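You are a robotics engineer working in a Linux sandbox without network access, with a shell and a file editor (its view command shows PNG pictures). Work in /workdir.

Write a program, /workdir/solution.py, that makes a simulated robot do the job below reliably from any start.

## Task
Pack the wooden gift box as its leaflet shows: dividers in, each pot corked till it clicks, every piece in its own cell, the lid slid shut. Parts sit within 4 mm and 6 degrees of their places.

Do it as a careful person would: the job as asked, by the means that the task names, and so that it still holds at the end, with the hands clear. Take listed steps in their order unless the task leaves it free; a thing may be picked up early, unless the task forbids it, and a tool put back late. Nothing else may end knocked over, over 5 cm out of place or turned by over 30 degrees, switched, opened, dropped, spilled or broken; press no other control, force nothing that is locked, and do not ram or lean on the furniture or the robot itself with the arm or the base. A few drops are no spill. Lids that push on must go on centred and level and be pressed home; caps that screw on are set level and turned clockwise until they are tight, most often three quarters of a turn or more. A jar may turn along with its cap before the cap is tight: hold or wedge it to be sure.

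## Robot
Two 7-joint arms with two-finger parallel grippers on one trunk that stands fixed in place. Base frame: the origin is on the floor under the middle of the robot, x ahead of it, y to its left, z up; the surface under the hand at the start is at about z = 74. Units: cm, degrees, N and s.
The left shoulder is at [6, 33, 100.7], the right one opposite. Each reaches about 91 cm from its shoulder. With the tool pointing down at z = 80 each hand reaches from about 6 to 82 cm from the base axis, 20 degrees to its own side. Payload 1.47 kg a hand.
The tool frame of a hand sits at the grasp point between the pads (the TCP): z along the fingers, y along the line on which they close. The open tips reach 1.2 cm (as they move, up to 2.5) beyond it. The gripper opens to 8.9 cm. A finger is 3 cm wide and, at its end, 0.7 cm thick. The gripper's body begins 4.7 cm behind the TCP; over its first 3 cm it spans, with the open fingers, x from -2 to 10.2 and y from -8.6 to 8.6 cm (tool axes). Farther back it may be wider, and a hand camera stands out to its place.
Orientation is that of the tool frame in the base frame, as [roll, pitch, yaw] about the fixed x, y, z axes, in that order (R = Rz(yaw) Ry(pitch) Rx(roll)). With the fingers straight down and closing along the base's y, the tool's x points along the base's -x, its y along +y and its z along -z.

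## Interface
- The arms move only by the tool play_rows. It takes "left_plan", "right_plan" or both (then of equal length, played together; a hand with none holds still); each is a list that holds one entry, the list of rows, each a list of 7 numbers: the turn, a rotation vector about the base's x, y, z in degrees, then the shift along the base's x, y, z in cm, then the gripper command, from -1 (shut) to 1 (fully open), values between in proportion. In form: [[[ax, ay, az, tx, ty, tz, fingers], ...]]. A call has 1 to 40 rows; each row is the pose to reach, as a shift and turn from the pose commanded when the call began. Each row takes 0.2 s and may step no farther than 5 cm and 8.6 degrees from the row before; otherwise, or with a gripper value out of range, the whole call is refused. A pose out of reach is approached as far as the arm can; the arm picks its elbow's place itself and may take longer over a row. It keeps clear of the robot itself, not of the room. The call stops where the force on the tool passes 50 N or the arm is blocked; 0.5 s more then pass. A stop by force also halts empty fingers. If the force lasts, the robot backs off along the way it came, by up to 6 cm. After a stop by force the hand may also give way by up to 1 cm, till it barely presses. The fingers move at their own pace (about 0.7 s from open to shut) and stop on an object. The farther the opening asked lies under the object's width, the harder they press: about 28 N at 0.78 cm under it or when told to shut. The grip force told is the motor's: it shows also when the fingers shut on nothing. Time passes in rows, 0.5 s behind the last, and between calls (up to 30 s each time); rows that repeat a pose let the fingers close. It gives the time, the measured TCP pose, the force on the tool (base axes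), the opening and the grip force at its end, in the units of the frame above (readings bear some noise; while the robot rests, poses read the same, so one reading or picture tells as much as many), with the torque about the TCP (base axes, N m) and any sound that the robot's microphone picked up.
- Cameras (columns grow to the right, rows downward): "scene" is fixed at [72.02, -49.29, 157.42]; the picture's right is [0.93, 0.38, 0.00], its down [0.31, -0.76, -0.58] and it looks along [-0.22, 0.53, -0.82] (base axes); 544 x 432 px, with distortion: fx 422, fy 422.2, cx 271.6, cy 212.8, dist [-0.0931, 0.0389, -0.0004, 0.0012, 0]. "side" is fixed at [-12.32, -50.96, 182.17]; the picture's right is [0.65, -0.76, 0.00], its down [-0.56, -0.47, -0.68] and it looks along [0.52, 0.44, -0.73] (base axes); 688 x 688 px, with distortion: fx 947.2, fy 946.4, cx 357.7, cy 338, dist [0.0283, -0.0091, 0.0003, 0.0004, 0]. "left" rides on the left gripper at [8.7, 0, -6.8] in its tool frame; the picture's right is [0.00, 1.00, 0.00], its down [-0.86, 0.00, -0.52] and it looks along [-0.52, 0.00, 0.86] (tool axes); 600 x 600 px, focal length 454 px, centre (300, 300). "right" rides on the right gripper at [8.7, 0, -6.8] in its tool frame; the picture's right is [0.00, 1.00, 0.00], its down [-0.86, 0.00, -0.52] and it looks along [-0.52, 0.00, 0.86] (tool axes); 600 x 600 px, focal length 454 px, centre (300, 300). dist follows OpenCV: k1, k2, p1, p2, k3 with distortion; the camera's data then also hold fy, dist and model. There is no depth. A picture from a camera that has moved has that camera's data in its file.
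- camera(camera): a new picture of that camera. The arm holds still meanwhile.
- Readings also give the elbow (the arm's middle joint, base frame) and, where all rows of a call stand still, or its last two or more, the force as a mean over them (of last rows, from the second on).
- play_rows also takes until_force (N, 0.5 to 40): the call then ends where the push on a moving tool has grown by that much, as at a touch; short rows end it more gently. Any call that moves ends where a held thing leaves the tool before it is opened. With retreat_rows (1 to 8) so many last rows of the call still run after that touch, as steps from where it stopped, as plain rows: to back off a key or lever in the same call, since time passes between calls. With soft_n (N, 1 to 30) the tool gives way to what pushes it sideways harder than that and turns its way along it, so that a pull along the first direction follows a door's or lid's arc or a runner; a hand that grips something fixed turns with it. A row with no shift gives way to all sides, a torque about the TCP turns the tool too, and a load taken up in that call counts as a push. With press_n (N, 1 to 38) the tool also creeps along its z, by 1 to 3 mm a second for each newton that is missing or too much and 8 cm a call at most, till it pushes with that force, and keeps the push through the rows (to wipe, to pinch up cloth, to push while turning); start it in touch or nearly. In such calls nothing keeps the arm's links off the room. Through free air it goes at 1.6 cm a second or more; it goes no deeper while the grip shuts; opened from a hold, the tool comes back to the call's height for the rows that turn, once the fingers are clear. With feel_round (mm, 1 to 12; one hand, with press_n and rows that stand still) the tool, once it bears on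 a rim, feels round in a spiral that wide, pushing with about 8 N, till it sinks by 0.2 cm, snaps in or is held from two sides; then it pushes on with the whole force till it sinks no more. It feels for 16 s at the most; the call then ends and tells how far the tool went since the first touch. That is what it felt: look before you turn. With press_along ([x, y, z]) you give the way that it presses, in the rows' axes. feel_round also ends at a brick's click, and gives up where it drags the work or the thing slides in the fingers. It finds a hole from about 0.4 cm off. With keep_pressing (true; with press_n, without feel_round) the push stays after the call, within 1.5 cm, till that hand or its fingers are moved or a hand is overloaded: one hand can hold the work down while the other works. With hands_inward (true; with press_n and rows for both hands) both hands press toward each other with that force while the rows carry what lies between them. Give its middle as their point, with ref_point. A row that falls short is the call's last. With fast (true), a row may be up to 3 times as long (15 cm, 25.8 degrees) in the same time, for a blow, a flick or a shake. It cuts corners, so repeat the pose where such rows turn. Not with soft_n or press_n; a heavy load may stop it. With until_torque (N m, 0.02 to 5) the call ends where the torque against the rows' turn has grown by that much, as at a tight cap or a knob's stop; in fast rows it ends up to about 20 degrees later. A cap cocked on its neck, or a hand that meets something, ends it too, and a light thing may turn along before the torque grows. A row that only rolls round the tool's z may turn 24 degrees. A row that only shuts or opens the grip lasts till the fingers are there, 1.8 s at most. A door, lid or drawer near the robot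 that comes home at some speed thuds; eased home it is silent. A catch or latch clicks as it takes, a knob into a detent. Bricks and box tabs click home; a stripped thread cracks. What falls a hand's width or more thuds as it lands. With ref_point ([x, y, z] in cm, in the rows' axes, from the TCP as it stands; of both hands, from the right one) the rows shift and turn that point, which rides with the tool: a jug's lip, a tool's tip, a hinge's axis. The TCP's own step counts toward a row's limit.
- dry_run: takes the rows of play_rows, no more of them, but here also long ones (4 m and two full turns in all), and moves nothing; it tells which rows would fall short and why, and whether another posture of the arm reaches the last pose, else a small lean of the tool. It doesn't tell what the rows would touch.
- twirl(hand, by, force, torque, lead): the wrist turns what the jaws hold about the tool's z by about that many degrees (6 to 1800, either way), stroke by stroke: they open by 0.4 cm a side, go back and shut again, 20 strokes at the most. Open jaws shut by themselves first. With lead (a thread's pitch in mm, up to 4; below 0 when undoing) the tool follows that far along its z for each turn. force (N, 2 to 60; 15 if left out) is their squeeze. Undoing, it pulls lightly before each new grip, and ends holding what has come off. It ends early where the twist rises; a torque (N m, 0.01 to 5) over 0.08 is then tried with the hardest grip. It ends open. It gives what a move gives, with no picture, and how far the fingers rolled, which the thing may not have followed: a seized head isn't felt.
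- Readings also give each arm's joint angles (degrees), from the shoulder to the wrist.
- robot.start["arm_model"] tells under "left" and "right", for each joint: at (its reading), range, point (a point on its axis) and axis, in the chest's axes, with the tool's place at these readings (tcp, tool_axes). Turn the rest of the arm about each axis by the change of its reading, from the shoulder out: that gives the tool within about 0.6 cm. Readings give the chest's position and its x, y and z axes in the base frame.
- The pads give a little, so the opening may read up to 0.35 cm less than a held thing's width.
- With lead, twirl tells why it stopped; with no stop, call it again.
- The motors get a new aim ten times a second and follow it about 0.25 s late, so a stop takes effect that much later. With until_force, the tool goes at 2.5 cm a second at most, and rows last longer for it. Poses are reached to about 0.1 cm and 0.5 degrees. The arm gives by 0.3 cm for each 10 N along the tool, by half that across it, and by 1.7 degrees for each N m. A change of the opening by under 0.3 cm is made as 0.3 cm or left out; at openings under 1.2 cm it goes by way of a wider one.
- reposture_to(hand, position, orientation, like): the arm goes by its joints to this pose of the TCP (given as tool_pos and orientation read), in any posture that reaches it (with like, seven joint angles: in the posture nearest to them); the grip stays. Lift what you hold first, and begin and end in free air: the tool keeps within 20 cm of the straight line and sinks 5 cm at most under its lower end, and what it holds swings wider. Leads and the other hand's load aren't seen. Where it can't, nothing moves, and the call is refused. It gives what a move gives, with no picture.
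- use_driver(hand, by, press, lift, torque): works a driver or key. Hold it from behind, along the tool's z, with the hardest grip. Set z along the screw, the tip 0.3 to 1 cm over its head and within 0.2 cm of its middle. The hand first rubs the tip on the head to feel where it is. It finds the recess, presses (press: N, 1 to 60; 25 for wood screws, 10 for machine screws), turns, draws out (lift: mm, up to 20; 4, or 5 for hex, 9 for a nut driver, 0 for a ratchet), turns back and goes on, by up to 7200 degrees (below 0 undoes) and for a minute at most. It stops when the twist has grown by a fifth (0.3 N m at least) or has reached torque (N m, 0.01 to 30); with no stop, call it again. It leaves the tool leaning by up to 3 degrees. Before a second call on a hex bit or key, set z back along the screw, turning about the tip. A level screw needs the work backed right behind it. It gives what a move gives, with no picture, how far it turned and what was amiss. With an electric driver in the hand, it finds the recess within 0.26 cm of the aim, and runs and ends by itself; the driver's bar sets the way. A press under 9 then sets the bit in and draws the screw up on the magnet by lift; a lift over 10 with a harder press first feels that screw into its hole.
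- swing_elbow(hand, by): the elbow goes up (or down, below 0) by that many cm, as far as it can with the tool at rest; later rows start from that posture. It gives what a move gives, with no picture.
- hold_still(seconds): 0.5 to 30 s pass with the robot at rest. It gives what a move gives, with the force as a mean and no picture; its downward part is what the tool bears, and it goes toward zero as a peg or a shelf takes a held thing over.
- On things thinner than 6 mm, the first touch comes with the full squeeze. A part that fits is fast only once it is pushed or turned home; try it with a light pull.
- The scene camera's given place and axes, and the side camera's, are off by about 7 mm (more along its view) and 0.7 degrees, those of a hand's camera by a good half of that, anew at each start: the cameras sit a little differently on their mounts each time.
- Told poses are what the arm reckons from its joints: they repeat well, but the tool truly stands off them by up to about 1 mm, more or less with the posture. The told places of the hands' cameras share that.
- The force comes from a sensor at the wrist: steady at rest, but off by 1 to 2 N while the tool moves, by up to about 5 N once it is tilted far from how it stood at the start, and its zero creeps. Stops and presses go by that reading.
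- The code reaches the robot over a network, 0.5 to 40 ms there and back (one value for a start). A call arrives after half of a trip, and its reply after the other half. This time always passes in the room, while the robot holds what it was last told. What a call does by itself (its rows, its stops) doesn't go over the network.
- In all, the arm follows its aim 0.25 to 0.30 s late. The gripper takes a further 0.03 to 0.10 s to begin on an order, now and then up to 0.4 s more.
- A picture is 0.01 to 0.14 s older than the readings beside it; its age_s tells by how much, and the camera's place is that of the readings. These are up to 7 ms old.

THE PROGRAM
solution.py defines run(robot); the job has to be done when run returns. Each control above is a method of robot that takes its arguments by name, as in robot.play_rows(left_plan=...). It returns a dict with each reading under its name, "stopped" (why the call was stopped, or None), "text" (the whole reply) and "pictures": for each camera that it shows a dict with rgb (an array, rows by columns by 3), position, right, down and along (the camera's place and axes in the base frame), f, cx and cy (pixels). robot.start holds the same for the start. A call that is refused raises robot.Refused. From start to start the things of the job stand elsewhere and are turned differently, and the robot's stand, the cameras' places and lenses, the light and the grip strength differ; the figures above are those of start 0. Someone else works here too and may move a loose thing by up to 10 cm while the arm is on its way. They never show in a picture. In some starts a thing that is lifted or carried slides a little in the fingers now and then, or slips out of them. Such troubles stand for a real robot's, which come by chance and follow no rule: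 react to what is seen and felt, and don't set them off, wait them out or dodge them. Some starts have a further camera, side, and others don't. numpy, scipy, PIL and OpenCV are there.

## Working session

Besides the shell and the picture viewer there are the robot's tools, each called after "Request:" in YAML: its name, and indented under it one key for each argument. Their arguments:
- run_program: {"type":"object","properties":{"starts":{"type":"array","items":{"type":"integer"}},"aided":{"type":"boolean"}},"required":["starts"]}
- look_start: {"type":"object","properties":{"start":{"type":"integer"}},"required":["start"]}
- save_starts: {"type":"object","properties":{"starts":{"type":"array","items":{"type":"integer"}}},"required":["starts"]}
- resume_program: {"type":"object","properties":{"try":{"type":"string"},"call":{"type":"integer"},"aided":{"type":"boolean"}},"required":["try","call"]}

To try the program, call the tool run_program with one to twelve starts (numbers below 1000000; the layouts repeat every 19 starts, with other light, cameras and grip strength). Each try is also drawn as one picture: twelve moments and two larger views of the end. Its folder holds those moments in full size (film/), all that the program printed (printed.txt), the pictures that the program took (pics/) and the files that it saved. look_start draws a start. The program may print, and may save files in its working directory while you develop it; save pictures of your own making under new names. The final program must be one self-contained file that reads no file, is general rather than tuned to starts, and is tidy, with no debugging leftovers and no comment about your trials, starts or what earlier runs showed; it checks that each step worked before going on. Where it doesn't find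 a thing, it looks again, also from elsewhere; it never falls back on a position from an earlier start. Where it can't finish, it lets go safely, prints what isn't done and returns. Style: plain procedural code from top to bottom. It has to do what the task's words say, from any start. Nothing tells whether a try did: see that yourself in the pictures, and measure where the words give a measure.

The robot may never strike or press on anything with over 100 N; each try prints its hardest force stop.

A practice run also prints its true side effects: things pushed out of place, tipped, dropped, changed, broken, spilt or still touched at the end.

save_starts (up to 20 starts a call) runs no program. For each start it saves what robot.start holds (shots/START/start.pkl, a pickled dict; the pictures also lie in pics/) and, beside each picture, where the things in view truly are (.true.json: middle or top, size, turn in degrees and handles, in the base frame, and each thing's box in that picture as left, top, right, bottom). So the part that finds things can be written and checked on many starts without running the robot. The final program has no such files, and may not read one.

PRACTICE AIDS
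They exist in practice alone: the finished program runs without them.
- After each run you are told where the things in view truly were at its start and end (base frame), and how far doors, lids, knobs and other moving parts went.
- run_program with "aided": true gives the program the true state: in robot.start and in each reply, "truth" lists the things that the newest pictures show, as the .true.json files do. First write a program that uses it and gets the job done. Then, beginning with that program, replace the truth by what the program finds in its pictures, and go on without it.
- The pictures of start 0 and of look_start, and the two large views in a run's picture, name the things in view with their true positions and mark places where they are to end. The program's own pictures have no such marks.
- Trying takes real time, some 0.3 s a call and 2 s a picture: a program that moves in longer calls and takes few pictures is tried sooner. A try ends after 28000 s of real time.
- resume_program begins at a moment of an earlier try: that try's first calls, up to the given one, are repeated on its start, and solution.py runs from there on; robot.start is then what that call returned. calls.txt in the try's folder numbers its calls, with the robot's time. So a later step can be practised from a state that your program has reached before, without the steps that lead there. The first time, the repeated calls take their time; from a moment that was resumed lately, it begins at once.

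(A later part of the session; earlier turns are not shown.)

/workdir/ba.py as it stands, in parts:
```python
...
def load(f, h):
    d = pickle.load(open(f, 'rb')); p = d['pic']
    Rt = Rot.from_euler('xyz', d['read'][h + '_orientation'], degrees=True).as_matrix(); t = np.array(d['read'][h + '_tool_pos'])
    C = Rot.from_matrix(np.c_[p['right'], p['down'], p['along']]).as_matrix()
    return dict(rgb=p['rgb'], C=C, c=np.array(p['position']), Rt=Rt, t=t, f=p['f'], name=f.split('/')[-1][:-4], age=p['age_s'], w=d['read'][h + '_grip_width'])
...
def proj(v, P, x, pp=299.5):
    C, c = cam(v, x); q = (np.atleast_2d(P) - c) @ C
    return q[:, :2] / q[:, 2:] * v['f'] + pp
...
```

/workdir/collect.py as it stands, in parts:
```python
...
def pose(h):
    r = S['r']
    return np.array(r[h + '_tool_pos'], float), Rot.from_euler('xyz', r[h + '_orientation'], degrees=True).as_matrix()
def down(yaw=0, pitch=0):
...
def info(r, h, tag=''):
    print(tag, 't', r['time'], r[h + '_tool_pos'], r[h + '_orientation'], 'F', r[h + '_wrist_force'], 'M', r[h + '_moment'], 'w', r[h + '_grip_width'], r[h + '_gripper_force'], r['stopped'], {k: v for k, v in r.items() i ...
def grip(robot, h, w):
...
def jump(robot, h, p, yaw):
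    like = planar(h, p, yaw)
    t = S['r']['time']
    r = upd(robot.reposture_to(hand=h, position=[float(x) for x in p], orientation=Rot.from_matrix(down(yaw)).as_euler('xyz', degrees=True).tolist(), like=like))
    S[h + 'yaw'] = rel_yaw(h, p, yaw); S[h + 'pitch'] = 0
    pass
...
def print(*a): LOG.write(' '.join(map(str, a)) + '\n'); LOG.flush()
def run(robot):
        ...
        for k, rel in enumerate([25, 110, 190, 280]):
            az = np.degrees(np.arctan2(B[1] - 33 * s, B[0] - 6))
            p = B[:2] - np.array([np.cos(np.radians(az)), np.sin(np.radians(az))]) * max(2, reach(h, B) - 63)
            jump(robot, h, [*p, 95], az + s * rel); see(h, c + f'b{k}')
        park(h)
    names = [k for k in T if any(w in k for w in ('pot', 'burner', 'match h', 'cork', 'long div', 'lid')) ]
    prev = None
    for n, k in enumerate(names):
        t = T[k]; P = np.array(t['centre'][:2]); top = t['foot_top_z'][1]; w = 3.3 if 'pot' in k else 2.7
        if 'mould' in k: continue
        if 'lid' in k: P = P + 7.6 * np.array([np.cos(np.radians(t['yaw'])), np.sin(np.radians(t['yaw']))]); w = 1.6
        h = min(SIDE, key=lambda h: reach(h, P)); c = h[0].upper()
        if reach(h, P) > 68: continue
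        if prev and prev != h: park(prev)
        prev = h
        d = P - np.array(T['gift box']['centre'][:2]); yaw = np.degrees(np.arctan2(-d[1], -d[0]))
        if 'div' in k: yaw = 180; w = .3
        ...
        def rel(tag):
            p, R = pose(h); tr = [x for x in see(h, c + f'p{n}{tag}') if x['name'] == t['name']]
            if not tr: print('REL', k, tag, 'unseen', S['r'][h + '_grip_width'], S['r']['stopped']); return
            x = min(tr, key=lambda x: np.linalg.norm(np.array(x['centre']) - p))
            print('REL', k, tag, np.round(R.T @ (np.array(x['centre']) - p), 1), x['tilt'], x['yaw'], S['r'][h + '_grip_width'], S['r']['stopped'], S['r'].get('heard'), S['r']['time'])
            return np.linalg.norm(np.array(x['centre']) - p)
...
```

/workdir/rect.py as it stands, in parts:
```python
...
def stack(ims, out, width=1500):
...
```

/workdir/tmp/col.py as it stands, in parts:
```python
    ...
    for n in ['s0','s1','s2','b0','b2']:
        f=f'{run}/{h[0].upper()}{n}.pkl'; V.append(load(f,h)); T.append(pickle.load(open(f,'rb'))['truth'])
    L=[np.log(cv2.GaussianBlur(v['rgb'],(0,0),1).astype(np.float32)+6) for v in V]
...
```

View /workdir/tmp/a.png

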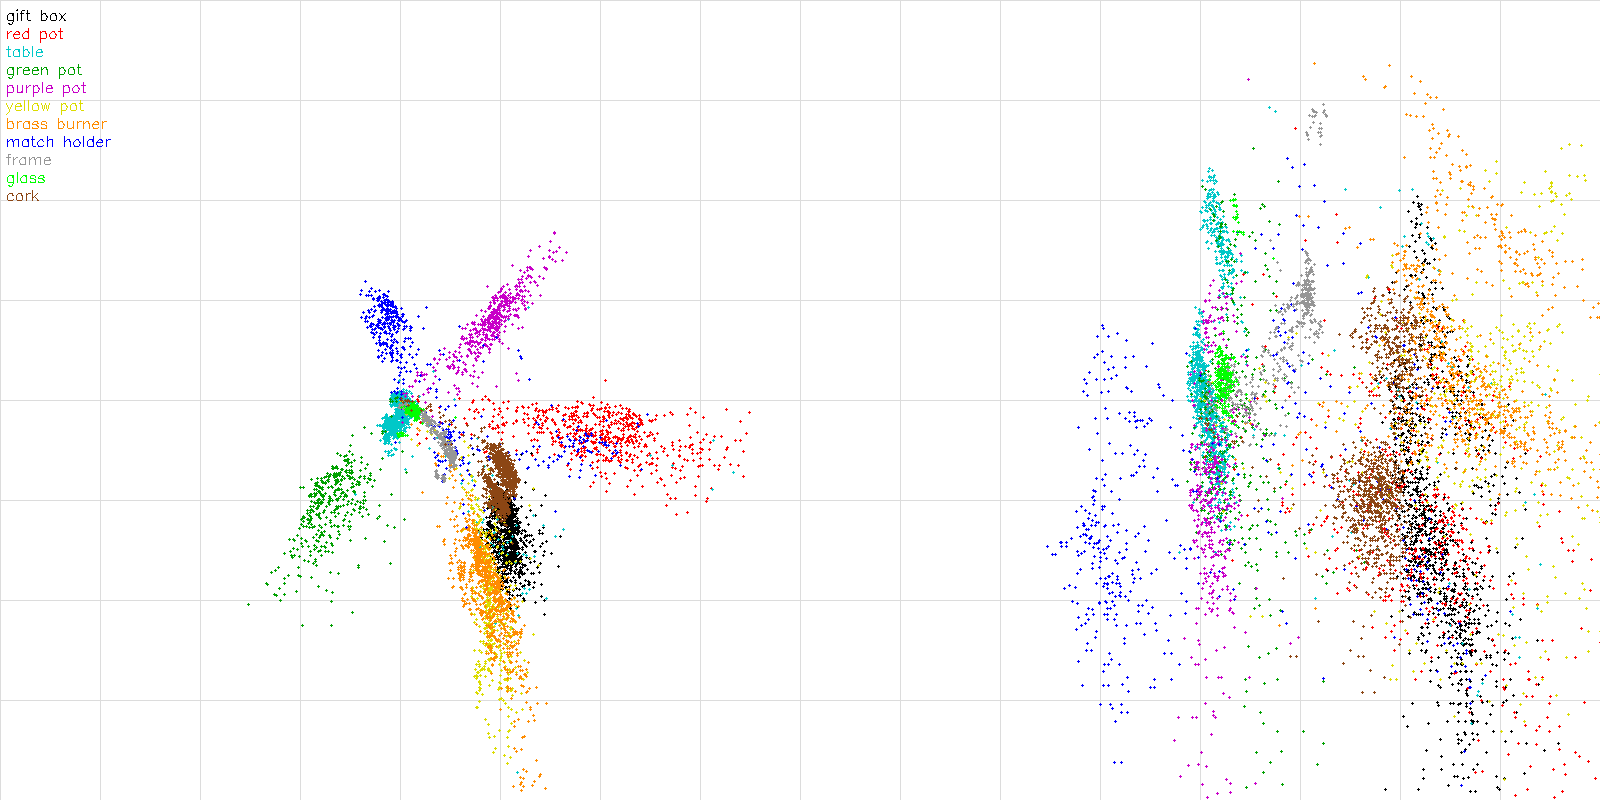

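View /workdir/tmp/b.png

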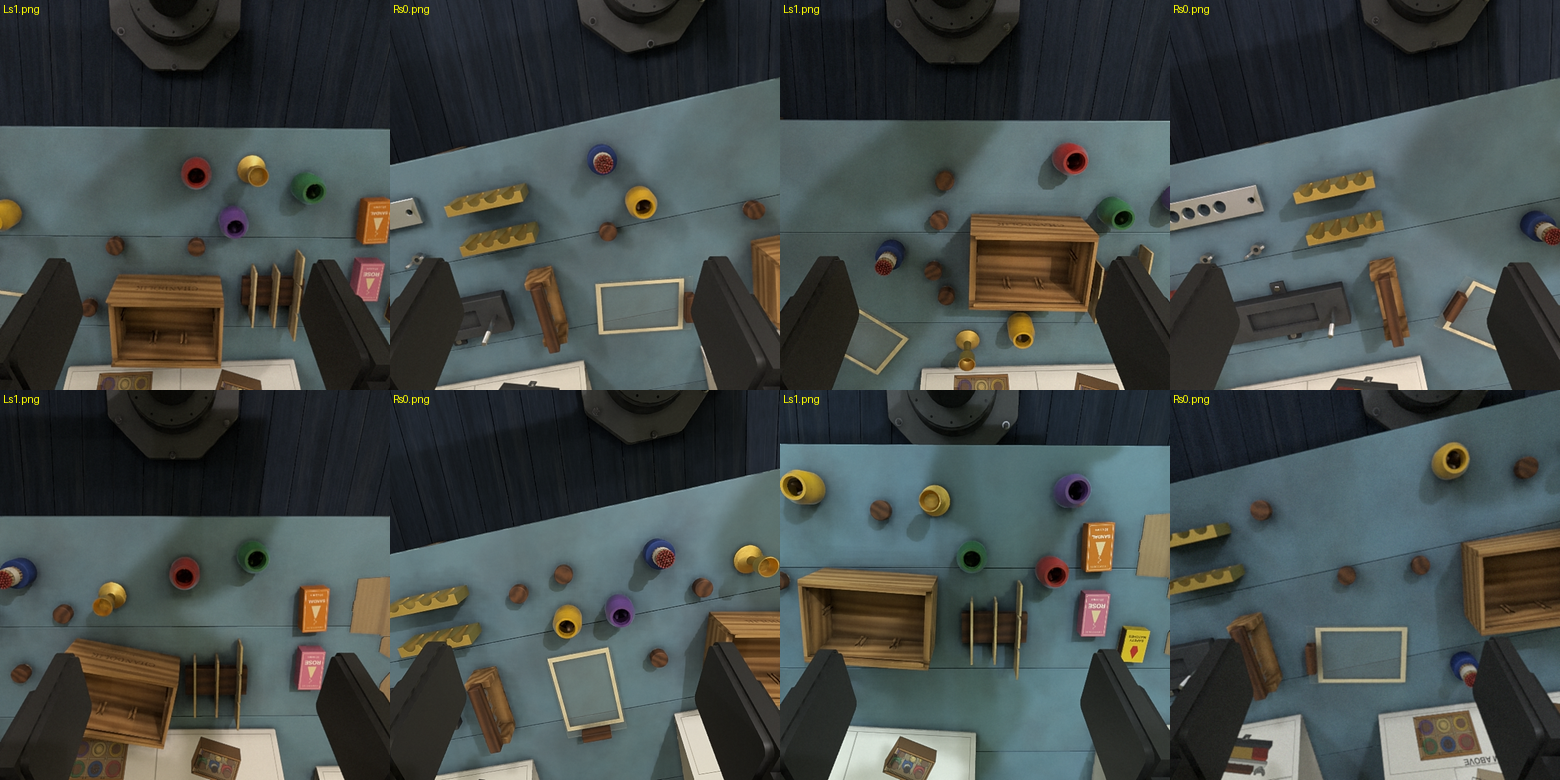

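View /workdir/tmp/c.png

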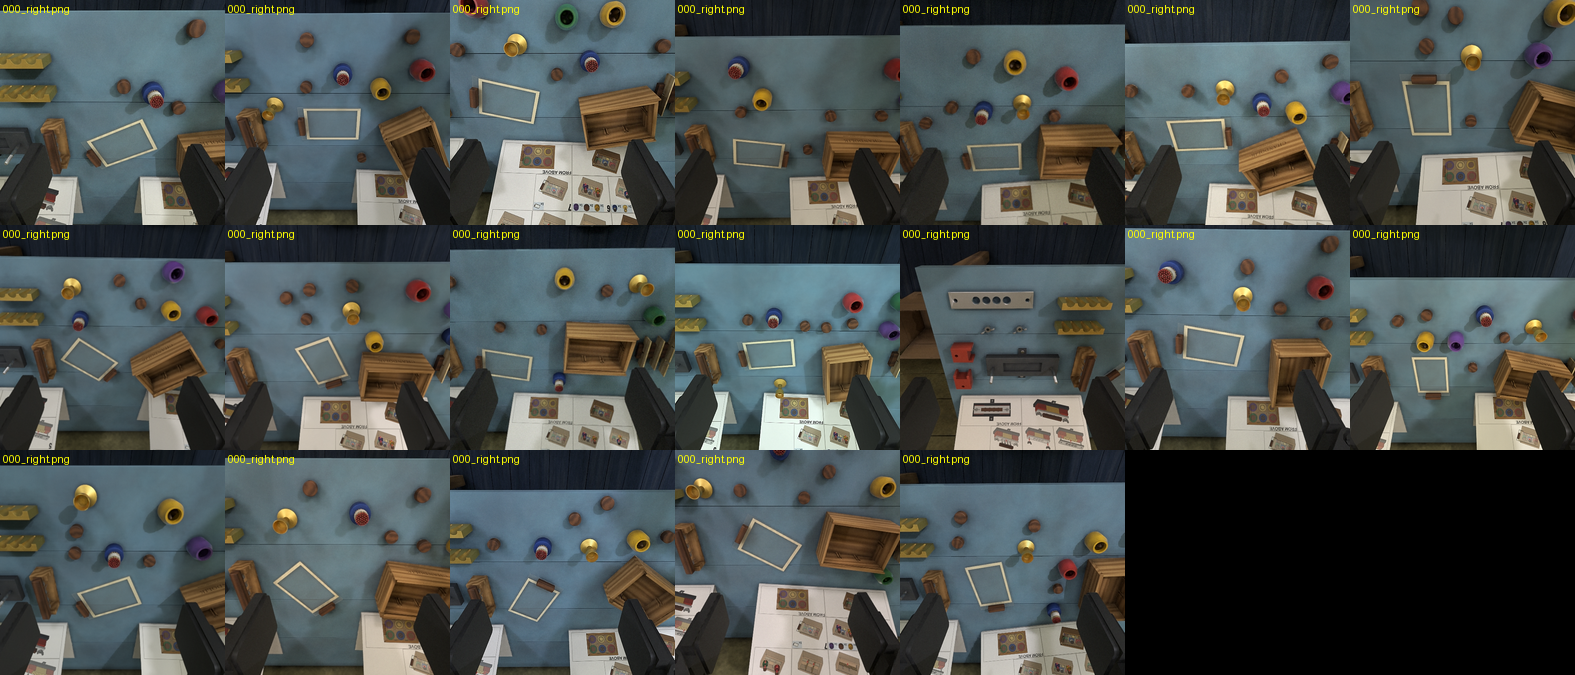

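```bash
mkdir -p /workdir/src; cd /workdir
cat > tmp/fing.py <<'E'
import sys; sys.path.insert(0,'.')
from fit0 import *
def tip(w): return 1.15 + np.sqrt(5.5 ** 2 - (w / 2 - .9) ** 2) - 4.204
def finger(q,w):
    zt,xb,y0,xn,yo,xs,ys,zf,zs=q
    E=[]
    for s in (1,-1):
        f=lambda x,y,z:(x,s*(w/2+y),tip(w)+z)
        E+=[(f(-1.0,y0,zt),f(1.0,y0,zt)),(f(xb,y0,-.5),f(xb,y0,-2.6 if w<6 else -2.2)),(f(xn,yo,-.4),f(xn,yo,-1.3)),(f(xs,ys,-2.0),f(xs,ys,-2.8)),(f(1.35,.25,zf),f(1.35,.5,zf)),(f(.7,.9,zs),f(.7,1.1,zs))]
    return np.array(E)
q0=np.array([-.05,-1.45,0,1.5,.62,.9,1.18,0,-1.7])
def draw(v,x,E,name):
    im=cv2.resize((255*(v['rgb'][330:]/200.).clip(0,1)**.55).astype(np.uint8),None,fx=2,fy=2,interpolation=cv2.INTER_CUBIC)
    for A,B in E:
        uv=(proj(v,np.array([A,B])@v['Rt'].T+v['t'],x)+.5-[0,330])*2-.5
        cv2.line(im,*[tuple(int(k*16) for k in p) for p in uv],(255,0,0),1,cv2.LINE_AA,4)
    return im
if __name__=='__main__':
    x=np.load('tmp/x_left.npy')
    V=[load(f'runs/004_start0/L{k}.pkl','left') for k in (16,18)]
    stack([draw(v,x,finger(q0,v['w']),'') for v in V],'tmp/a.png',1200)
E
python3 tmp/fing.py
```

```text
(no output)
```

View /workdir/tmp/a.png

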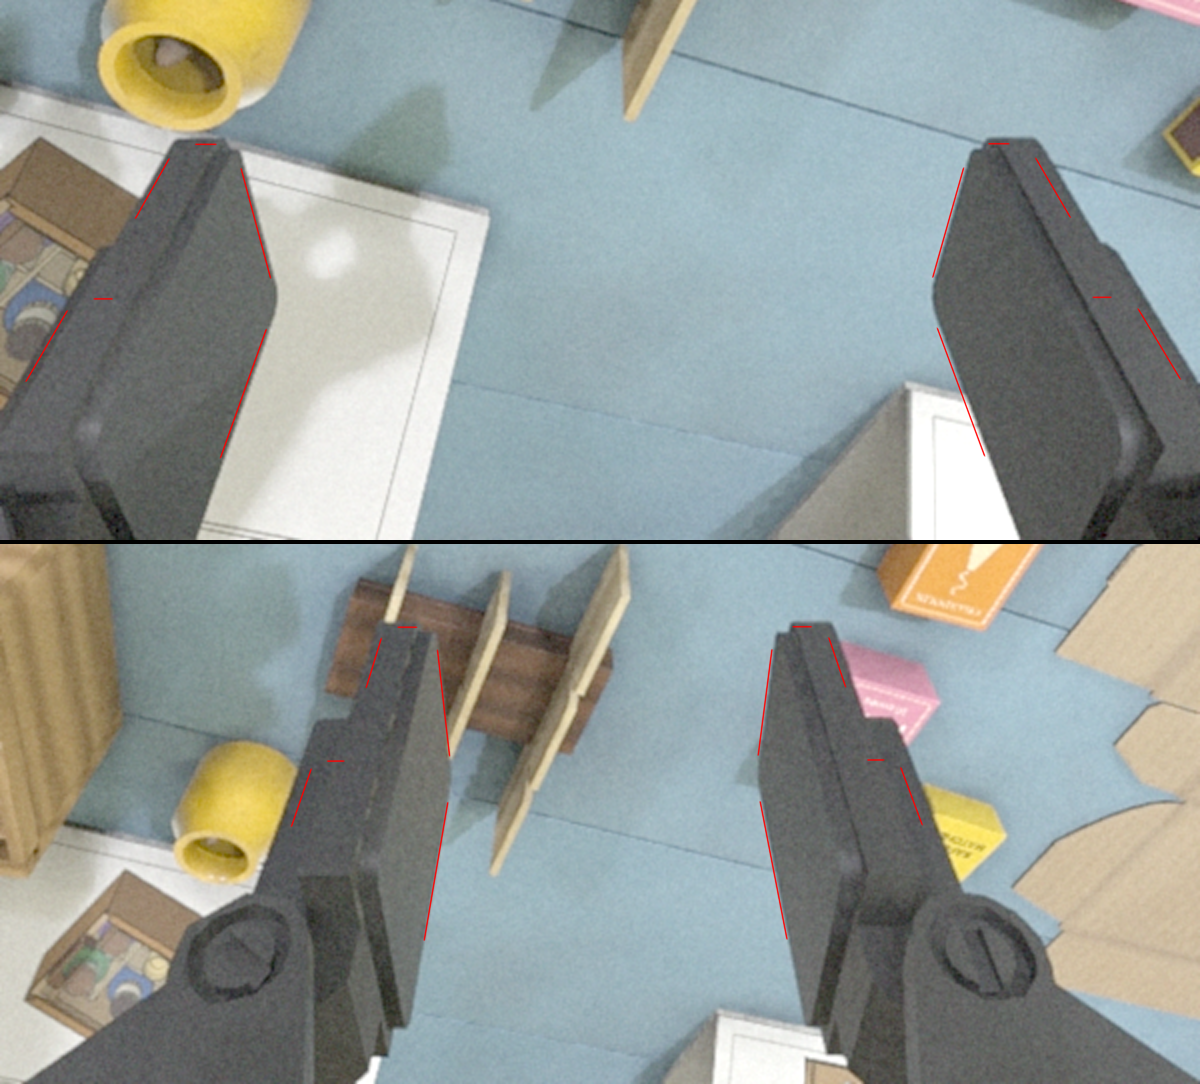

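```bash
cd /workdir; cat > src/a_head.py <<'E'
"""Pack the wooden gift box: dividers, corked pots, burner and match holder, then the lid.

Lengths are in cm, angles in degrees, poses are 4 x 4 matrices in the base frame.
"""
import itertools

import cv2
import numpy as np
from scipy import ndimage
from scipy.optimize import least_squares
from scipy.spatial.transform import Rotation

TABLE = 74.0
SIDE = {'left': 1, 'right': -1}
UP = np.array([0.0, 0.0, 1.0])


# ---------------------------------------------------------------- poses

def frame(shift=(0, 0, 0), yaw=0.0, pitch=0.0, roll=0.0):
    pose = np.eye(4)
    pose[:3, :3] = Rotation.from_euler('xyz', [roll, pitch, yaw], degrees=True).as_matrix()
    pose[:3, 3] = shift
    return pose


def apply(pose, points):
    return np.asarray(points, float) @ pose[:3, :3].T + pose[:3, 3]


def inverse(pose):
    return np.linalg.inv(pose)


def shifted(pose, shift):
    return frame(shift) @ pose


def nudged(pose, step):
    """The pose turned about its origin by the rotation vector step[:3] and shifted by step[3:]."""
    moved = pose.copy()
    moved[:3, :3] = Rotation.from_rotvec(step[:3], degrees=True).as_matrix() @ pose[:3, :3]
    moved[:3, 3] += step[3:]
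    return moved


def step_between(a, b):
    turn = Rotation.from_matrix(b[:3, :3] @ a[:3, :3].T).as_rotvec(degrees=True)
    return np.r_[turn, b[:3, 3] - a[:3, 3]]


def distance(a, b):
    return np.linalg.norm(a[:3, 3] - b[:3, 3])


def heading(vector):
    return np.degrees(np.arctan2(vector[1], vector[0]))


def wrap(angle):
    return (angle + 180) % 360 - 180


def lattice(*axes):
    return np.array(list(itertools.product(*axes)), float)

E
cat > src/b_shapes.py <<'E'

# ---------------------------------------------------------------- shapes
# A shape has convex parts (points, colour), the lowest first, and further edges (start, end, open side).

# Hue, its half width and the least saturation, all taken against the colour of the table.
COLOURS = {'red': (-8, 15, 0.45), 'green': (-128, 22, 0.3), 'purple': (42, 24, 0.22), 'blue': (97, 28, 0.16),
           'yellow': (-65, 12, 0.6), 'cork': (-40, 16, 0.36), 'wood': (-52, 18, 0.42), 'cream': (-48, 25, 0.22)}
POTS = ('red', 'green', 'yellow', 'purple')
LENGTH = {'long': 15.5, 'short': 10.2}
DIVIDER_HEIGHT = 3.4
BOX_FLOOR, BOX_SILL, BOX_TOP = 0.6, 6.6, 7.48
HANDLE = 7.6


def block(xs, ys, zs):
    return lattice(xs, ys, zs)


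def turned(*profile):
    """Rings round the z axis, one for each (radius, height)."""
    angle = np.radians(np.arange(0, 360, 7.5))
    return np.vstack([np.c_[r * np.cos(angle), r * np.sin(angle), np.full(48, z)] for r, z in profile])


def tip(width):
    """How far the finger tips reach beyond the TCP at this opening."""
    return np.sqrt(5.5 ** 2 - (width / 2 - 0.9) ** 2) - 3.054


def finger_edges(width):
    edges = []
    for side in (1, -1):
        for start, end in FINGER_EDGES:
            start, end = ((x, side * (width / 2 + y), tip(width) + z) for x, y, z in (start, end))
            edges.append((start, end, (0, 0, 0)))
    return {'parts': [], 'edges': edges}


def finger_tips(width):
    return {'parts': [(block((-1.45, 1.5), side * (width / 2 + np.array([0, 0.62])), tip(width) - np.array([0, 3.6])),
                       'dark') for side in (1, -1)], 'edges': []}


def divider_part(kind, y=0.0, z=0.0):
    return block((-LENGTH[kind] / 2, LENGTH[kind] / 2), (y - 0.15, y + 0.15), (z, z + DIVIDER_HEIGHT)), 'wood'


def make_shapes():
    pot = turned((2.2, 0), (2.2, 3.0), (1.65, 4.4))
    parts = {
        'cork': [(turned((1.0, 0), (1.15, 0.3), (1.15, 0.7)), 'cork'), (turned((1.38, 0.7), (1.38, 2.1)), 'cork')],
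        'burner': [(turned((2.15, 0), (2.15, 0.3), (0.7, 1.1)), 'yellow'), (turned((0.55, 1.1), (0.55, 3)), 'yellow'),
                   (turned((0.55, 3), (1.35, 4), (1.35, 5.6)), 'yellow')],
        'match holder': [(turned((2.15, 0), (2.15, 2.7)), 'blue'), (turned((1.28, 2.7), (1.28, 5.6)), 'matches')],
        'long': [divider_part('long')],
        'short': [divider_part('short')],
        'rack': [divider_part('short', -3.6, 0.4), divider_part('short', 0, 0.4), divider_part('long', 3.6, 0.4)],
        'box': [(np.vstack([block((-8.7, 8.7), (-6.04, 6.04), (0, BOX_SILL)),
                            block((-8.7, 6.5), (-6.04, 6.04), [BOX_TOP])]), 'wood')],
        'lid': [(block((-8.4, 6.74), (-5.2, 5.2), [0.33]), 'cream'),
                (block((6.8, 8.4), (-2.5, 2.5), (0.3, 2.1)), 'cork')],
    }
    for colour in POTS:
        parts[colour + ' pot'] = [(pot, colour)]
        parts[colour + ' corked'] = [(pot, colour), (turned((1.38, 4.45), (1.38, 5.85)), 'cork')]
    shapes = {name: {'parts': parts[name], 'edges': []} for name in parts}
    for side in (1, -1):
        shapes['box']['edges'].append(((-7.8, side * 5.15, BOX_TOP), (7.3, side * 5.15, BOX_TOP), (0, -side, 0)))
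        shapes['lid']['edges'].append(((-7.2, side * 4.57, 0.33), (5.6, side * 4.57, 0.33), (0, 0, 0)))
    shapes['box']['edges'] += [((-8.2, -4.8, BOX_TOP), (-8.2, 4.8, BOX_TOP), (0.1, 0, 0)),
                               ((7.8, -4.8, BOX_SILL), (7.8, 4.8, BOX_SILL), (-0.1, 0, 0))]
    shapes['lid']['edges'] += [((x, -4.3, 0.33), (x, 4.3, 0.33), (0, 0, 0)) for x in (-7.57, 5.91)]
    return shapes


SHAPES = make_shapes()

E
cat > src/c_see.py <<'E'

# ---------------------------------------------------------------- pictures

def ramp(value, width):
    return np.clip(value / width + 0.5, 0, 1)


def likeness(colour, sample):
    """How much samples of a view's tint have this colour, from 0 to 1."""
    red, blue, light = sample[..., 0], sample[..., 1], sample[..., 2]
    if colour == 'dark':
        return ramp(-0.3 - light, 0.3) * ramp(red - 0.08, 0.1) * ramp(0.4 - np.hypot(red, blue), 0.1)
    if colour == 'table':
        return ramp(0.14 - red, 0.08) * ramp(0.3 - np.hypot(red, blue), 0.1) * ramp(0.1 - blue, 0.08)
    if colour == 'matches':
        return ramp(red - 0.15, 0.1)
    hue, half, least = COLOURS[colour]
    like = ramp(half - abs(wrap(np.degrees(np.arctan2(blue, red)) - hue)), 10) * ramp(np.hypot(red, blue) - least, 0.14)
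    return like * ramp(0.62 - np.hypot(red, blue), 0.1) * ramp(light + 0.1, 0.3) if colour == 'cream' else like


def log_colour(rgb):
    return np.log(cv2.GaussianBlur(rgb.astype(np.float32), (0, 0), 0.9) + 6)


def table_colour(pictures):
    """The lit table is the bluer half of all that is neither dark nor strongly coloured."""
    pixels = np.vstack([log_colour(picture['rgb'])[:380:4, ::4].reshape(-1, 3) for picture in pictures])
    blueness = pixels[:, 2] - pixels[:, 0]
    pixels = pixels[(pixels[:, 1] > np.percentile(pixels[:, 1], 60) - 0.3) & (blueness > 0.05)]
    blueness = pixels[:, 2] - pixels[:, 0]
    return np.median(pixels[blueness >= np.median(blueness)], axis=0)


def make_view(picture, tool, width, lens):
    """A picture with its tint against the table, the camera's true pose, and the fingers blanked out."""
    camera = np.eye(4)
    camera[:3] = np.c_[picture['right'], picture['down'], picture['along'], picture['position']]
    log = log_colour(picture['rgb']) - lens['table']
    tint = np.dstack([log[..., 0] - log[..., 1], log[..., 2] - log[..., 1], log[..., 1], np.ones_like(log[..., 1])])
    view = {'rgb': cv2.GaussianBlur(picture['rgb'].astype(np.float32), (0, 0), 0.7), 'tint': tint,
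            'camera': camera @ lens['mount'], 'focal': picture['f'], 'tool': tool, 'width': width,
            'centre': np.array([picture['cx'], picture['cy']]) - 0.5}
    return view


def project(view, points):
    local = (points - view['camera'][:3, 3]) @ view['camera'][:3, :3]
    return local[..., :2] / np.maximum(local[..., 2:], 0.5) * view['focal'] + view['centre']


def sample(image, uv):
    flat = uv.reshape(-1, uv.shape[-2], 2).astype(np.float32)
    return cv2.remap(image, flat, None, cv2.INTER_LINEAR).reshape(*uv.shape[:-1], -1)


def blank(view, points, margin=4):
    """Mark as unseen what lies behind the convex body round these points."""
    hull = cv2.convexHull(project(view, points).round().astype(np.int32))
    cv2.fillConvexPoly(view['tint'], hull, (0, 0, 0, 0))
    cv2.polylines(view['tint'], [hull], True, (0, 0, 0, 0), 2 * margin)


def blank_fingers(view):
    reach, half = tip(view['width']), view['width'] / 2
    for side in (1, -1):
        for xs, ys, zs in (((-1.5, 1.5), (0, 0.65), (0, -3.8)), ((-1.3, 1.3), (0, 1.25), (-1.5, -5.2)),
                           ((-1.6, 1.6), (0.3, 1.9), (-3.2, -5.2)), ((-1.6, 1.6), (0.3, 4.0), (-4.4, -7))):
            blank(view, apply(view['tool'], block(xs, side * (half + np.array(ys)), reach + np.array(zs))))


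def silhouette(view, shape, pose):
    """For each part: points on its outline (in the shape's axes), their outward normals in the picture, its colour."""
    found, covers = [], []
    for points, colour in reversed(shape['parts']):
        uv = project(view, apply(pose, points))
        corner = cv2.convexHull(uv.astype(np.float32), returnPoints=False)[:, 0]
        sides = uv[np.roll(corner, -1)] - uv[corner]
        lengths = np.linalg.norm(sides, axis=1) + 1e-9
        normals = sides[:, ::-1] * [1, -1] / lengths[:, None]
        count = int(np.clip(lengths.sum() / 5, 12, 120))
        along = (np.arange(count) + 0.5) / count * lengths.sum()
        k = np.searchsorted(np.cumsum(lengths), along)
        rest = ((np.cumsum(lengths)[k] - along) / lengths[k])[:, None]
        spots = points[corner[k]] * rest + points[np.roll(corner, -1)[k]] * (1 - rest)
        free = np.ones(count, bool)
        for cover_normals, cover_offsets in covers:
            free &= (project(view, apply(pose, spots)) @ cover_normals.T - cover_offsets).max(axis=1) > 2
        covers.append((normals, (uv[corner] * normals).sum(axis=1)))
        if free.any():
            found.append((spots[free], normals[k][free], colour))
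    return found


def edge_points(view, shape, pose):
    """Points with normals on the silhouette and on those further edges that hide what lies behind them."""
    found = [(spots, normals) for spots, normals, _ in silhouette(view, shape, pose)]
    eye = apply(inverse(pose), view['camera'][:3, 3])
    for start, end, open_side in shape['edges']:
        if (eye - start) @ open_side < 0.25 * (eye[2] - start[2]) or not any(open_side):
            ends = project(view, apply(pose, [start, end]))
            length = np.linalg.norm(ends[1] - ends[0]) + 1e-9
            spots = np.linspace(start, end, int(np.clip(length / 6, 4, 24)))
            found.append((spots, np.tile((ends[1] - ends[0])[::-1] * [1, -1] / length, (len(spots), 1))))
    return np.vstack([f[0] for f in found]), np.vstack([f[1] for f in found])


def agreement(sights, pose, steps, gap):
    """For each step from the pose: how far the parts' colours end on their outlines, from 0 to 1."""
    turns = Rotation.from_rotvec(steps[:, :3], degrees=True).as_matrix() @ pose[:3, :3]
    total, seen, count = np.zeros(len(steps)), np.zeros(len(steps)), 1e-9
    for view, shape in sights:
        reach = max(2.0, gap * view['focal'] / distance(view['camera'], pose))
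        parts = silhouette(view, shape, pose)
        for spots, normals, colour in parts:
            uv = project(view, spots @ turns.transpose(0, 2, 1) + (pose[:3, 3] + steps[:, 3:])[:, None])
            inner, outer = sample(view['tint'], uv - reach * normals), sample(view['tint'], uv + reach * normals)
            shown = (inner[..., 3] > 0.99) & (outer[..., 3] > 0.99)
            total += ((likeness(colour, inner) - likeness(colour, outer)) * shown).sum(axis=1)
            seen += shown.sum(axis=1)
            count += len(spots) / len(sights)
    return total / np.maximum(seen + 0.03 * count, 0.3 * count)


def search(sights, pose, freedom, stages=((1, 0.2), (0.25, 0.08))):
    """The pose, within one unit of each row of freedom, whose outline agrees best with the views."""
    for span, gap in stages:
        steps = lattice(*[np.linspace(-span, span, 9)] * len(freedom)) @ freedom
        score = agreement(sights, pose, steps, gap)
        best = score > score.max() - 0.01
        middle = np.linalg.norm(steps - steps[best].mean(axis=0), axis=1)
        pose = nudged(pose, steps[np.where(best, middle, np.inf).argmin()])
    return pose


def edge_hits(view, uv, normals, reach):
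    """Where, along each normal, the picture changes most; and whether that is a clear edge."""
    offsets = np.arange(-reach - 1, reach + 1.01, 0.25)
    line = uv[:, None] + offsets[:, None] * normals[:, None]
    profile = sum(sample(view['rgb'], line + k * normals[:, None, ::-1] * [1, -1]) for k in (-2, -1, 0, 1, 2)) / 5
    change = np.linalg.norm(profile[:, 8:] - profile[:, :-8], axis=2)
    offsets, peak = offsets[4:-4], change.argmax(axis=1)
    weight = (change - 0.8 * change.max(axis=1, keepdims=True)).clip(0) * (abs(offsets - offsets[peak, None]) < 2)
    shown = sample(view['tint'], line)[..., 3].min(axis=1) > 0.99
    clear = shown & (peak > 0) & (peak < len(offsets) - 1) & (change.max(axis=1) > 7)
    return uv + ((weight @ offsets) / (weight.sum(axis=1) + 1e-9))[:, None] * normals, clear, shown


def refine(sights, pose, freedom, reaches=(4, 2.5, 2)):
    """Draw the shape's edges onto those in the views. Returns the pose and the share of edge points met."""
    amounts = np.zeros(len(freedom))
    for reach in reaches:
        now, pairs, shown_count = nudged(pose, amounts @ freedom), [], 5
        for view, shape in sights:
            spots, normals = edge_points(view, shape, now)
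            hits, clear, shown = edge_hits(view, project(view, apply(now, spots)), normals, reach)
            pairs.append((view, spots[clear], normals[clear], hits[clear]))
            shown_count += shown.sum()

        def misses(trial):
            moved = nudged(pose, trial @ freedom)
            return np.concatenate([((project(v, apply(moved, s)) - h) * n).sum(axis=1) for v, s, n, h in pairs]
                                  + [trial * 0.5])
        result = least_squares(misses, amounts, loss='cauchy', f_scale=0.6, xtol=1e-4, ftol=1e-4)
        amounts = result.x
    return nudged(pose, amounts @ freedom), (abs(result.fun[:-len(freedom)]) < 1).sum() / shown_count


def on_table(span, turn=0.0):
    """The freedom to slide on the table by span and to turn there by turn."""
    rows = [[0, 0, 0, span, 0, 0], [0, 0, 0, 0, span, 0]] + [[0, 0, turn, 0, 0, 0]] * bool(turn)
    return np.array(rows, float)


def fit(views, shape, pose, freedom):
    """The best pose near the given one, the agreement of its colours and the share of its edges met."""
    sights = [(view, shape) for view in views]
    pose, met = refine(sights, search(sights, pose, freedom), freedom)
    return pose, agreement(sights, pose, np.zeros((1, 6)), 0.1)[0], met


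def calibrate(views):
    """The correction of a hand camera's mount, from views of its own fingers at several openings."""
    tool = views[0]['tool']
    axes = np.kron(np.eye(2), tool[:3, :3].T)
    pose = search([(view, finger_tips(view['width'])) for view in views], tool, axes[3:] * 0.9)
    sights = [(view, finger_edges(view['width'])) for view in views]
    pose, met = refine(sights, pose, axes * np.repeat([0.5, 0.4], 3)[:, None], (8, 4, 2.5, 2))
    return inverse(views[0]['camera']) @ tool @ inverse(pose) @ views[0]['camera'], met

E
cat > dev.py <<'E'
import glob, pickle, sys, time
from PIL import Image
for _f in sorted(glob.glob('/workdir/src/[a-w]_*.py')): exec(compile(open(_f).read(), _f, 'exec'))
np.set_printoptions(precision=2, suppress=True, linewidth=170)
RUNS = sorted(glob.glob('/workdir/runs/007*') + glob.glob('/workdir/runs/008*'))
def raw(run, h, n):
    d = pickle.load(open(f'{run}/{h[0].upper()}{n}.pkl', 'rb')); r = d['read']; o = r[h + '_orientation']
    return d['pic'], frame(r[h + '_tool_pos'], o[2], o[1], o[0]), r[h + '_grip_width'], d['truth']
def tpose(t): return frame((*t['centre'][:2], t['foot_top_z'][0]), t.get('yaw', 0))
def overlay(view, items, scale=1, crop=None):
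    im = (255 * (view['rgb'] / 220).clip(0, 1) ** .7).astype(np.uint8); im[view['tint'][..., 3] < .5] //= 2
    im = cv2.resize(im, None, fx=scale, fy=scale, interpolation=cv2.INTER_CUBIC)
    for shape, pose, *c in items:
        s, n = edge_points(view, shape, pose)
        for p in (project(view, apply(pose, s)) + .5) * scale - .5:
            if abs(p).max() < 5000: cv2.circle(im, (int(p[0] * 16), int(p[1] * 16)), 16, c[0] if c else (0, 255, 255), -1, cv2.LINE_AA, 4)
    return im
def tile(ims, out, cols=3):
    h = max(i.shape[0] for i in ims); w = max(i.shape[1] for i in ims)
    W = np.zeros(((len(ims) + cols - 1) // cols * h, cols * w, 3), np.uint8)
    for k, i in enumerate(ims): W[k // cols * h:k // cols * h + i.shape[0], k % cols * w:k % cols * w + i.shape[1]] = i
    Image.fromarray(W).save(out)
E
cat > tmp/cal.py <<'E'
exec(open('dev.py').read())
def FE(q):
    zt,xb,y0,xn,yo,xs,ys,zf,zs=q
    return [((-1,y0,zt),(1,y0,zt)),((xb,y0,-.5),(xb,y0,-2.4)),((xn,yo,-.4),(xn,yo,-1.2)),((xs,ys,-1.9),(xs,ys,-2.7)),((1.4,.25,zf),(1.4,.48,zf))]
q=np.array([-.05,-1.45,0,1.5,.62,1.25,1.18,0.05,-1.7])
FINGER_EDGES=FE(q)
out={}
for run in RUNS:
  for h in SIDE:
    D={n:raw(run,h,n) for n in 's0 f0 f1 s1 s2 b0 b1 b2 b3'.split()}
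    lens={'table':table_colour([D[n][0] for n in ('s0','s1','s2')]),'mount':np.eye(4)}
    V=[make_view(*D[n][:3],lens) for n in ('s0','f0')]
    t=time.time(); M,met=calibrate(V)
    lens['mount']=M
    V=[make_view(*D[n][:3],lens) for n in 's1 s2 b0 b1 b2 b3'.split()]
    for v in V: blank_fingers(v)
    T=tpose([t for t in D['b0'][3] if t['name']=='gift box'][0])
    P,sc,m=fit(V,SHAPES['box'],T,on_table(1,4)); P2,sc2,m2=fit(V,SHAPES['box'],T@frame(yaw=180),on_table(1,4))
    E=np.array([step_between(P,fit([v],SHAPES['box'],P,on_table(.4,2))[0])[2:5] for v in V[2:]])
    print(run[-7:],h[0],np.exp(lens['table']).round(),step_between(np.eye(4),M),round(met,2),'box',step_between(T,P)[2:5],np.array([sc,m,sc2,m2]),E.std(0),round(time.time()-t,1))
    out[run,h]=(lens,P)
pickle.dump(out,open('tmp/cal.pkl','wb'))
E
python3 tmp/cal.py
```

```text
_start1 l [ 91. 112. 125.] [-1.24  0.42 -0.23 -0.02 -0.26 -0.18] 0.77 box [0.33 0.25 0.02] [0.5  0.42 0.47 0.34] [0.09 0.16 0.19] 0.4
_start1 r [ 80.  99. 111.] [-0.22 -0.29  0.01 -0.06  0.19  0.78] 0.75 box [ 0.6  -0.05 -0.06] [0.68 0.58 0.52 0.42] [0.03 0.03 0.08] 0.4
_start2 l [ 95. 119. 130.] [-0.3   0.25 -0.07  0.1  -0.08  0.6 ] 0.82 box [0.62 0.15 0.04] [0.84 0.72 0.64 0.46] [0.04 0.05 0.04] 0.4
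_start2 r [ 98. 122. 133.] [-1.73 -0.45 -0.1   0.59  0.34  0.45] 0.51 box [-0.33  0.85  0.32] [0.25 0.38 0.22 0.47] [0.06 0.29 0.37] 0.4
_start3 l [100. 119. 121.] [-0.27  0.2  -0.42  0.08 -0.26 -0.18] 0.71 box [-0.48  0.36  0.1 ] [0.48 0.43 0.36 0.39] [0.09 0.14 0.15] 0.4
_start3 r [100. 119. 122.] [0.25 0.19 0.33 0.36 0.09 0.26] 0.77 box [-0.16 -0.07  0.17] [0.55 0.36 0.54 0.41] [0.02 0.12 0.11] 0.4
_start4 l [100. 119. 125.] [-0.07 -0.07 -0.05  0.17 -0.12 -0.09] 0.76 box [-0.3   0.05  0.03] [0.84 0.79 0.67 0.6 ] [0.08 0.02 0.  ] 0.4
_start4 r [ 94. 115. 120.] [-0.76 -1.29  0.38  0.11  0.06  0.8 ] 0.65 box [-0.65  0.57 -0.4 ] [0.28 0.32 0.26 0.36] [0.34 0.35 0.2 ] 0.4
start10 l [101. 124. 129.] [-0.05 -0.09  0.39  0.37  0.09  0.42] 0.64 box [-0.29 -0.04 -0.07] [0.8  0.59 0.64 0.46] [0.06 0.04 0.05] 0.4
start10 r [111. 148. 161.] [-0.31  0.32 -0.15  0.41 -0.11  0.03] 0.68 box [0.   0.04 0.01] [0.55 0.33 0.53 0.36] [0.05 0.1  0.11] 0.4
start11 l [103. 124. 127.] [-1.07  0.2  -0.16 -0.09 -0.09  0.83] 0.81 box [-0.58  0.15 -0.08] [0.34 0.41 0.29 0.35] [0.03 0.17 0.19] 0.4
start11 r [ 98. 115. 120.] [-0.13 -0.81 -0.01  0.21  0.07  1.4 ] 0.43 box [-0.37  0.06 -0.17] [0.49 0.37 0.44 0.42] [0.07 0.17 0.2 ] 0.4
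start13 l [102. 121. 122.] [-0.41 -0.22 -0.01 -0.26 -0.33  0.24] 0.77 box [-0.13  0.09 -0.24] [0.48 0.47 0.41 0.4 ] [0.09 0.13 0.13] 0.4
start13 r [109. 132. 138.] [-0.65 -0.21 -0.09  0.27  0.15  0.4 ] 0.8 box [ 0.22 -0.    0.04] [0.39 0.42 0.3  0.34] [0.11 0.16 0.17] 0.4
start17 l [100. 124. 136.] [-0.68  0.86 -0.4   0.23  0.07  1.07] 0.5 box [0.62 0.11 0.18] [0.51 0.5  0.48 0.46] [0.08 0.12 0.13] 0.4
start17 r [ 88. 105. 115.] [-0.32  0.91 -0.61 -0.32  0.09 -1.07] 0.48 box [ 0.66 -0.1   0.14] [0.75 0.51 0.65 0.48] [0.08 0.05 0.1 ] 0.4
start18 l [104. 124. 132.] [-0.54  0.26 -0.18  0.19 -0.47 -0.5 ] 0.73 box [0.15 0.15 0.12] [0.58 0.42 0.46 0.4 ] [0.18 0.09 0.11] 0.4
start18 r [ 94. 116. 128.] [-0.58 -0.37  0.16  0.13  0.24 -0.01] 0.7 box [ 0.08 -0.08  0.11] [0.71 0.57 0.62 0.48] [0.06 0.05 0.05] 0.4
_start6 l [ 92. 112. 118.] [-1.88 -0.24  0.43 -0.35 -0.29  0.04] 0.78 box [-0.52  0.02 -0.04] [0.24 0.34 0.23 0.28] [0.06 0.33 0.3 ] 0.4
_start6 r [ 82.  99. 103.] [-0.58 -0.31  0.37  0.05  0.36  0.03] 0.76 box [-0.69  0.13 -0.04] [0.46 0.34 0.37 0.33] [0.03 0.09 0.09] 0.4
_start8 l [ 98. 124. 136.] [-1.05  0.68  0.15  0.22  0.17 -0.17] 0.77 box [0.25 0.57 0.07] [0.27 0.34 0.34 0.35] [0.3  0.39 0.23] 0.4
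_start8 r [ 98. 118. 127.] [ 0.24  0.48  0.08  0.2  -0.6  -0.56] 0.76 box [0.02 0.1  0.13] [0.69 0.53 0.68 0.5 ] [0.06 0.08 0.08] 0.4
_start9 l [ 98. 130. 139.] [-0.85  0.65 -0.14  0.15 -0.29  0.2 ] 0.77 box [0.   0.03 0.01] [0.34 0.3  0.32 0.29] [0.09 0.27 0.3 ] 0.4
_start9 r [ 87. 111. 120.] [-0.62 -0.17  0.48  0.21  0.19 -0.09] 0.75 box [-0.29  0.09 -0.09] [0.4  0.36 0.31 0.27] [0.06 0.14 0.16] 0.4
```

```bash
cd /workdir; cat > tmp/cal2.py <<'E'
exec(open('dev.py').read())
def FE(q):
    zt,xb,y0,xn,yo,xs,ys,zf,zs=q
    return [((-1,y0,zt),(1,y0,zt)),((xb,y0,-.5),(xb,y0,-2.4)),((xn,yo,-.4),(xn,yo,-1.2)),((xs,ys,-1.9),(xs,ys,-2.7)),((1.4,.25,zf),(1.4,.48,zf))]
q=np.array([-.05,-1.45,0,1.5,.62,1.25,1.18,0.05,-1.7])
FINGER_EDGES=FE(q)
def withm(v,m): return {**v,'camera':v['camera']@nudged(np.eye(4),m)}
out={}
B=SHAPES['box']
for run in RUNS:
  for h in SIDE:
    D={n:raw(run,h,n) for n in 's0 f0 f1 s1 s2 b0 b1 b2 b3'.split()}
    lens={'table':table_colour([D[n][0] for n in ('s0','s1','s2')]),'mount':np.eye(4)}
    V=[make_view(*D[n][:3],lens) for n in 's1 s2 b0 b1 b2 b3'.split()]
    for v in V: blank_fingers(v)
    T=tpose([t for t in D['b0'][3] if t['name']=='gift box'][0])
    z=np.zeros(9); F=on_table(1,1)
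    for it,reach in enumerate([0,0,4,3,2,2]):
        pairs=[]; now=nudged(T,z[6:]@F)
        for v in V:
            w=withm(v,z[:6]); P=now
            if reach==0:
                P=search([(w,B)],now,np.eye(6)[3:]*(1.2 if it==0 else .5)); 
                if agreement([(w,B)],P,np.zeros((1,6)),.1)[0]<.3: continue
                P,_=refine([(w,B)],P,np.diag([1,1,1,.5,.5,.5]))
            s,n=edge_points(w,B,P); hit,clear,shown=edge_hits(w,project(w,apply(P,s)),n,reach or 2)
            pairs.append((v,s[clear],n[clear],hit[clear]))
        def res(z): return np.concatenate([((project(withm(v,z[:6]),apply(nudged(T,z[6:]@F),s))-hh)*n).sum(1) for v,s,n,hh in pairs]+[z*.5])
        r=least_squares(res,z,loss='cauchy',f_scale=.6 if reach else 2); z=r.x
    sd=np.sqrt(np.diag(np.linalg.inv(r.jac.T@r.jac)))*.5
    lens['mount']=nudged(np.eye(4),z[:6]); P=nudged(T,z[6:]@F)
    V=[withm(v,z[:6]) for v in V]
    _,sc,m=fit(V,B,P,on_table(1,4)); P2,sc2,m2=fit(V,B,P@frame(yaw=180),on_table(1,4))
    E=np.array([step_between(P,fit([v],B,P,on_table(.4,2))[0])[2:5] for v in V[2:]])
    print(run[-7:],h[0],z,'sd',sd[[0,3,5]],round(np.median(abs(r.fun)),2),np.array([sc,m,sc2,m2]),E.std(0))
    out[run,h]=(lens,P)
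pickle.dump(out,open('tmp/cal.pkl','wb'))
E
python3 tmp/cal2.py
```

```text
_start1 l [-0.45  0.14 -0.31  0.   -0.11 -0.21 -0.03 -0.13  0.45] sd [0.02 0.01 0.  ] 0.23 [0.95 0.88 0.74 0.68] [0.04 0.02 0.01]
_start1 r [-0.02 -0.18 -0.28 -0.18  0.26  0.76 -0.13 -0.01  0.75] sd [0.03 0.01 0.01] 0.33 [0.91 0.83 0.78 0.7 ] [0.05 0.05 0.03]
_start2 l [-0.01  0.39  0.11  0.05  0.02  0.52  0.11  0.06  0.44] sd [0.02 0.01 0.  ] 0.23 [0.87 0.93 0.64 0.62] [0.04 0.02 0.01]
_start2 r [-0.54 -0.32 -0.39  0.62  0.51  0.42 -0.05  0.09  0.41] sd [0.03 0.01 0.02] 0.26 [0.78 0.78 0.73 0.69] [0.01 0.03 0.08]
_start3 l [ 0.35  0.05 -0.31  0.13 -0.16 -0.26  0.02  0.05 -0.45] sd [0.01 0.01 0.01] 0.26 [0.93 0.95 0.72 0.66] [0.01 0.02 0.01]
_start3 r [-0.15 -0.03 -0.07  0.4  -0.01  0.28 -0.04  0.09 -0.07] sd [0.02 0.01 0.01] 0.38 [0.89 0.74 0.75 0.62] [0.08 0.05 0.03]
_start4 l [ 0.02 -0.38  0.08  0.29 -0.08 -0.11  0.02  0.01 -0.5 ] sd [0.02 0.01 0.  ] 0.21 [0.9  0.9  0.75 0.65] [0.03 0.02 0.01]
_start4 r [ 0.39 -0.05  0.25 -0.21  0.25  0.72  0.04  0.08 -0.36] sd [0.01 0.01 0.  ] 0.27 [0.86 0.93 0.64 0.59] [0.03 0.01 0.01]
start10 l [-0.1  -0.46  0.94  0.52  0.09  0.36 -0.13 -0.2  -0.8 ] sd [0.02 0.01 0.01] 0.25 [0.8  0.75 0.68 0.58] [0.05 0.06 0.05]
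start10 r [ 0.33 -0.07 -0.62  0.56  0.03  0.01  0.01 -0.01  0.15] sd [0.02 0.01 0.  ] 0.35 [0.96 0.87 0.71 0.67] [0.07 0.01 0.01]
start11 l [-0.44  0.37 -0.42 -0.09 -0.02  0.78 -0.09 -0.04 -0.26] sd [0.02 0.01 0.  ] 0.22 [0.82 0.9  0.67 0.69] [0.02 0.02 0.01]
start11 r [ 0.13 -0.18  0.33  0.19  0.14  1.23 -0.06  0.05 -0.42] sd [0.03 0.01 0.01] 0.18 [0.88 0.95 0.79 0.71] [0.01 0.01 0.01]
start13 l [-0.12  0.44 -0.   -0.42 -0.29  0.2   0.02 -0.01  0.22] sd [0.02 0.01 0.01] 0.25 [0.8  0.95 0.62 0.69] [0.04 0.02 0.01]
start13 r [ 0.01  0.04 -0.18  0.2   0.25  0.37  0.04  0.05  0.28] sd [0.01 0.01 0.  ] 0.18 [0.81 0.93 0.67 0.61] [0.06 0.01 0.01]
start17 l [-0.33  0.02 -0.06  0.4   0.14  1.03 -0.03 -0.02 -0.07] sd [0.02 0.01 0.  ] 0.21 [0.89 0.95 0.72 0.7 ] [0.06 0.01 0.02]
start17 r [-0.11  0.55  0.03 -0.14  0.18 -1.26 -0.05 -0.    0.02] sd [0.03 0.01 0.  ] 0.25 [0.83 0.78 0.72 0.68] [0.07 0.01 0.07]
start18 l [-0.1   0.12 -0.23  0.27 -0.36 -0.75 -0.03  0.11  0.48] sd [0.02 0.01 0.  ] 0.29 [0.84 0.89 0.6  0.64] [0.08 0.   0.  ]
start18 r [-0.28 -0.42  0.44  0.15  0.3   0.02 -0.04  0.07 -0.19] sd [0.03 0.01 0.01] 0.2 [0.89 0.92 0.71 0.75] [0.06 0.   0.01]
_start6 l [-0.54  0.24  0.33 -0.48 -0.05 -0.05 -0.02 -0.   -0.59] sd [0.02 0.01 0.  ] 0.22 [0.86 0.95 0.66 0.66] [0.02 0.   0.  ]
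_start6 r [-0.06  0.12  0.07 -0.03  0.5  -0.02  0.13  0.01 -0.25] sd [0.02 0.01 0.  ] 0.29 [0.79 0.85 0.6  0.64] [0.07 0.02 0.01]
_start8 l [ 0.18  0.2   0.26  0.3   0.39 -0.26 -0.   -0.09 -0.16] sd [0.02 0.01 0.  ] 0.24 [0.9  0.83 0.7  0.62] [0.05 0.02 0.05]
_start8 r [ 0.48  0.15  0.14  0.26 -0.55 -0.65  0.02 -0.04 -0.19] sd [0.02 0.01 0.01] 0.26 [0.86 0.92 0.8  0.74] [0.09 0.02 0.  ]
_start9 l [ 0.36  0.26  0.1   0.22 -0.08  0.09  0.06 -0.04 -0.22] sd [0.02 0.01 0.  ] 0.22 [0.91 0.92 0.67 0.68] [0.03 0.   0.  ]
_start9 r [ 0.22 -0.15  0.44  0.21  0.38 -0.18  0.03 -0.09 -0.22] sd [0.02 0.01 0.  ] 0.29 [0.85 0.89 0.66 0.64] [0.05 0.01 0.02]
```

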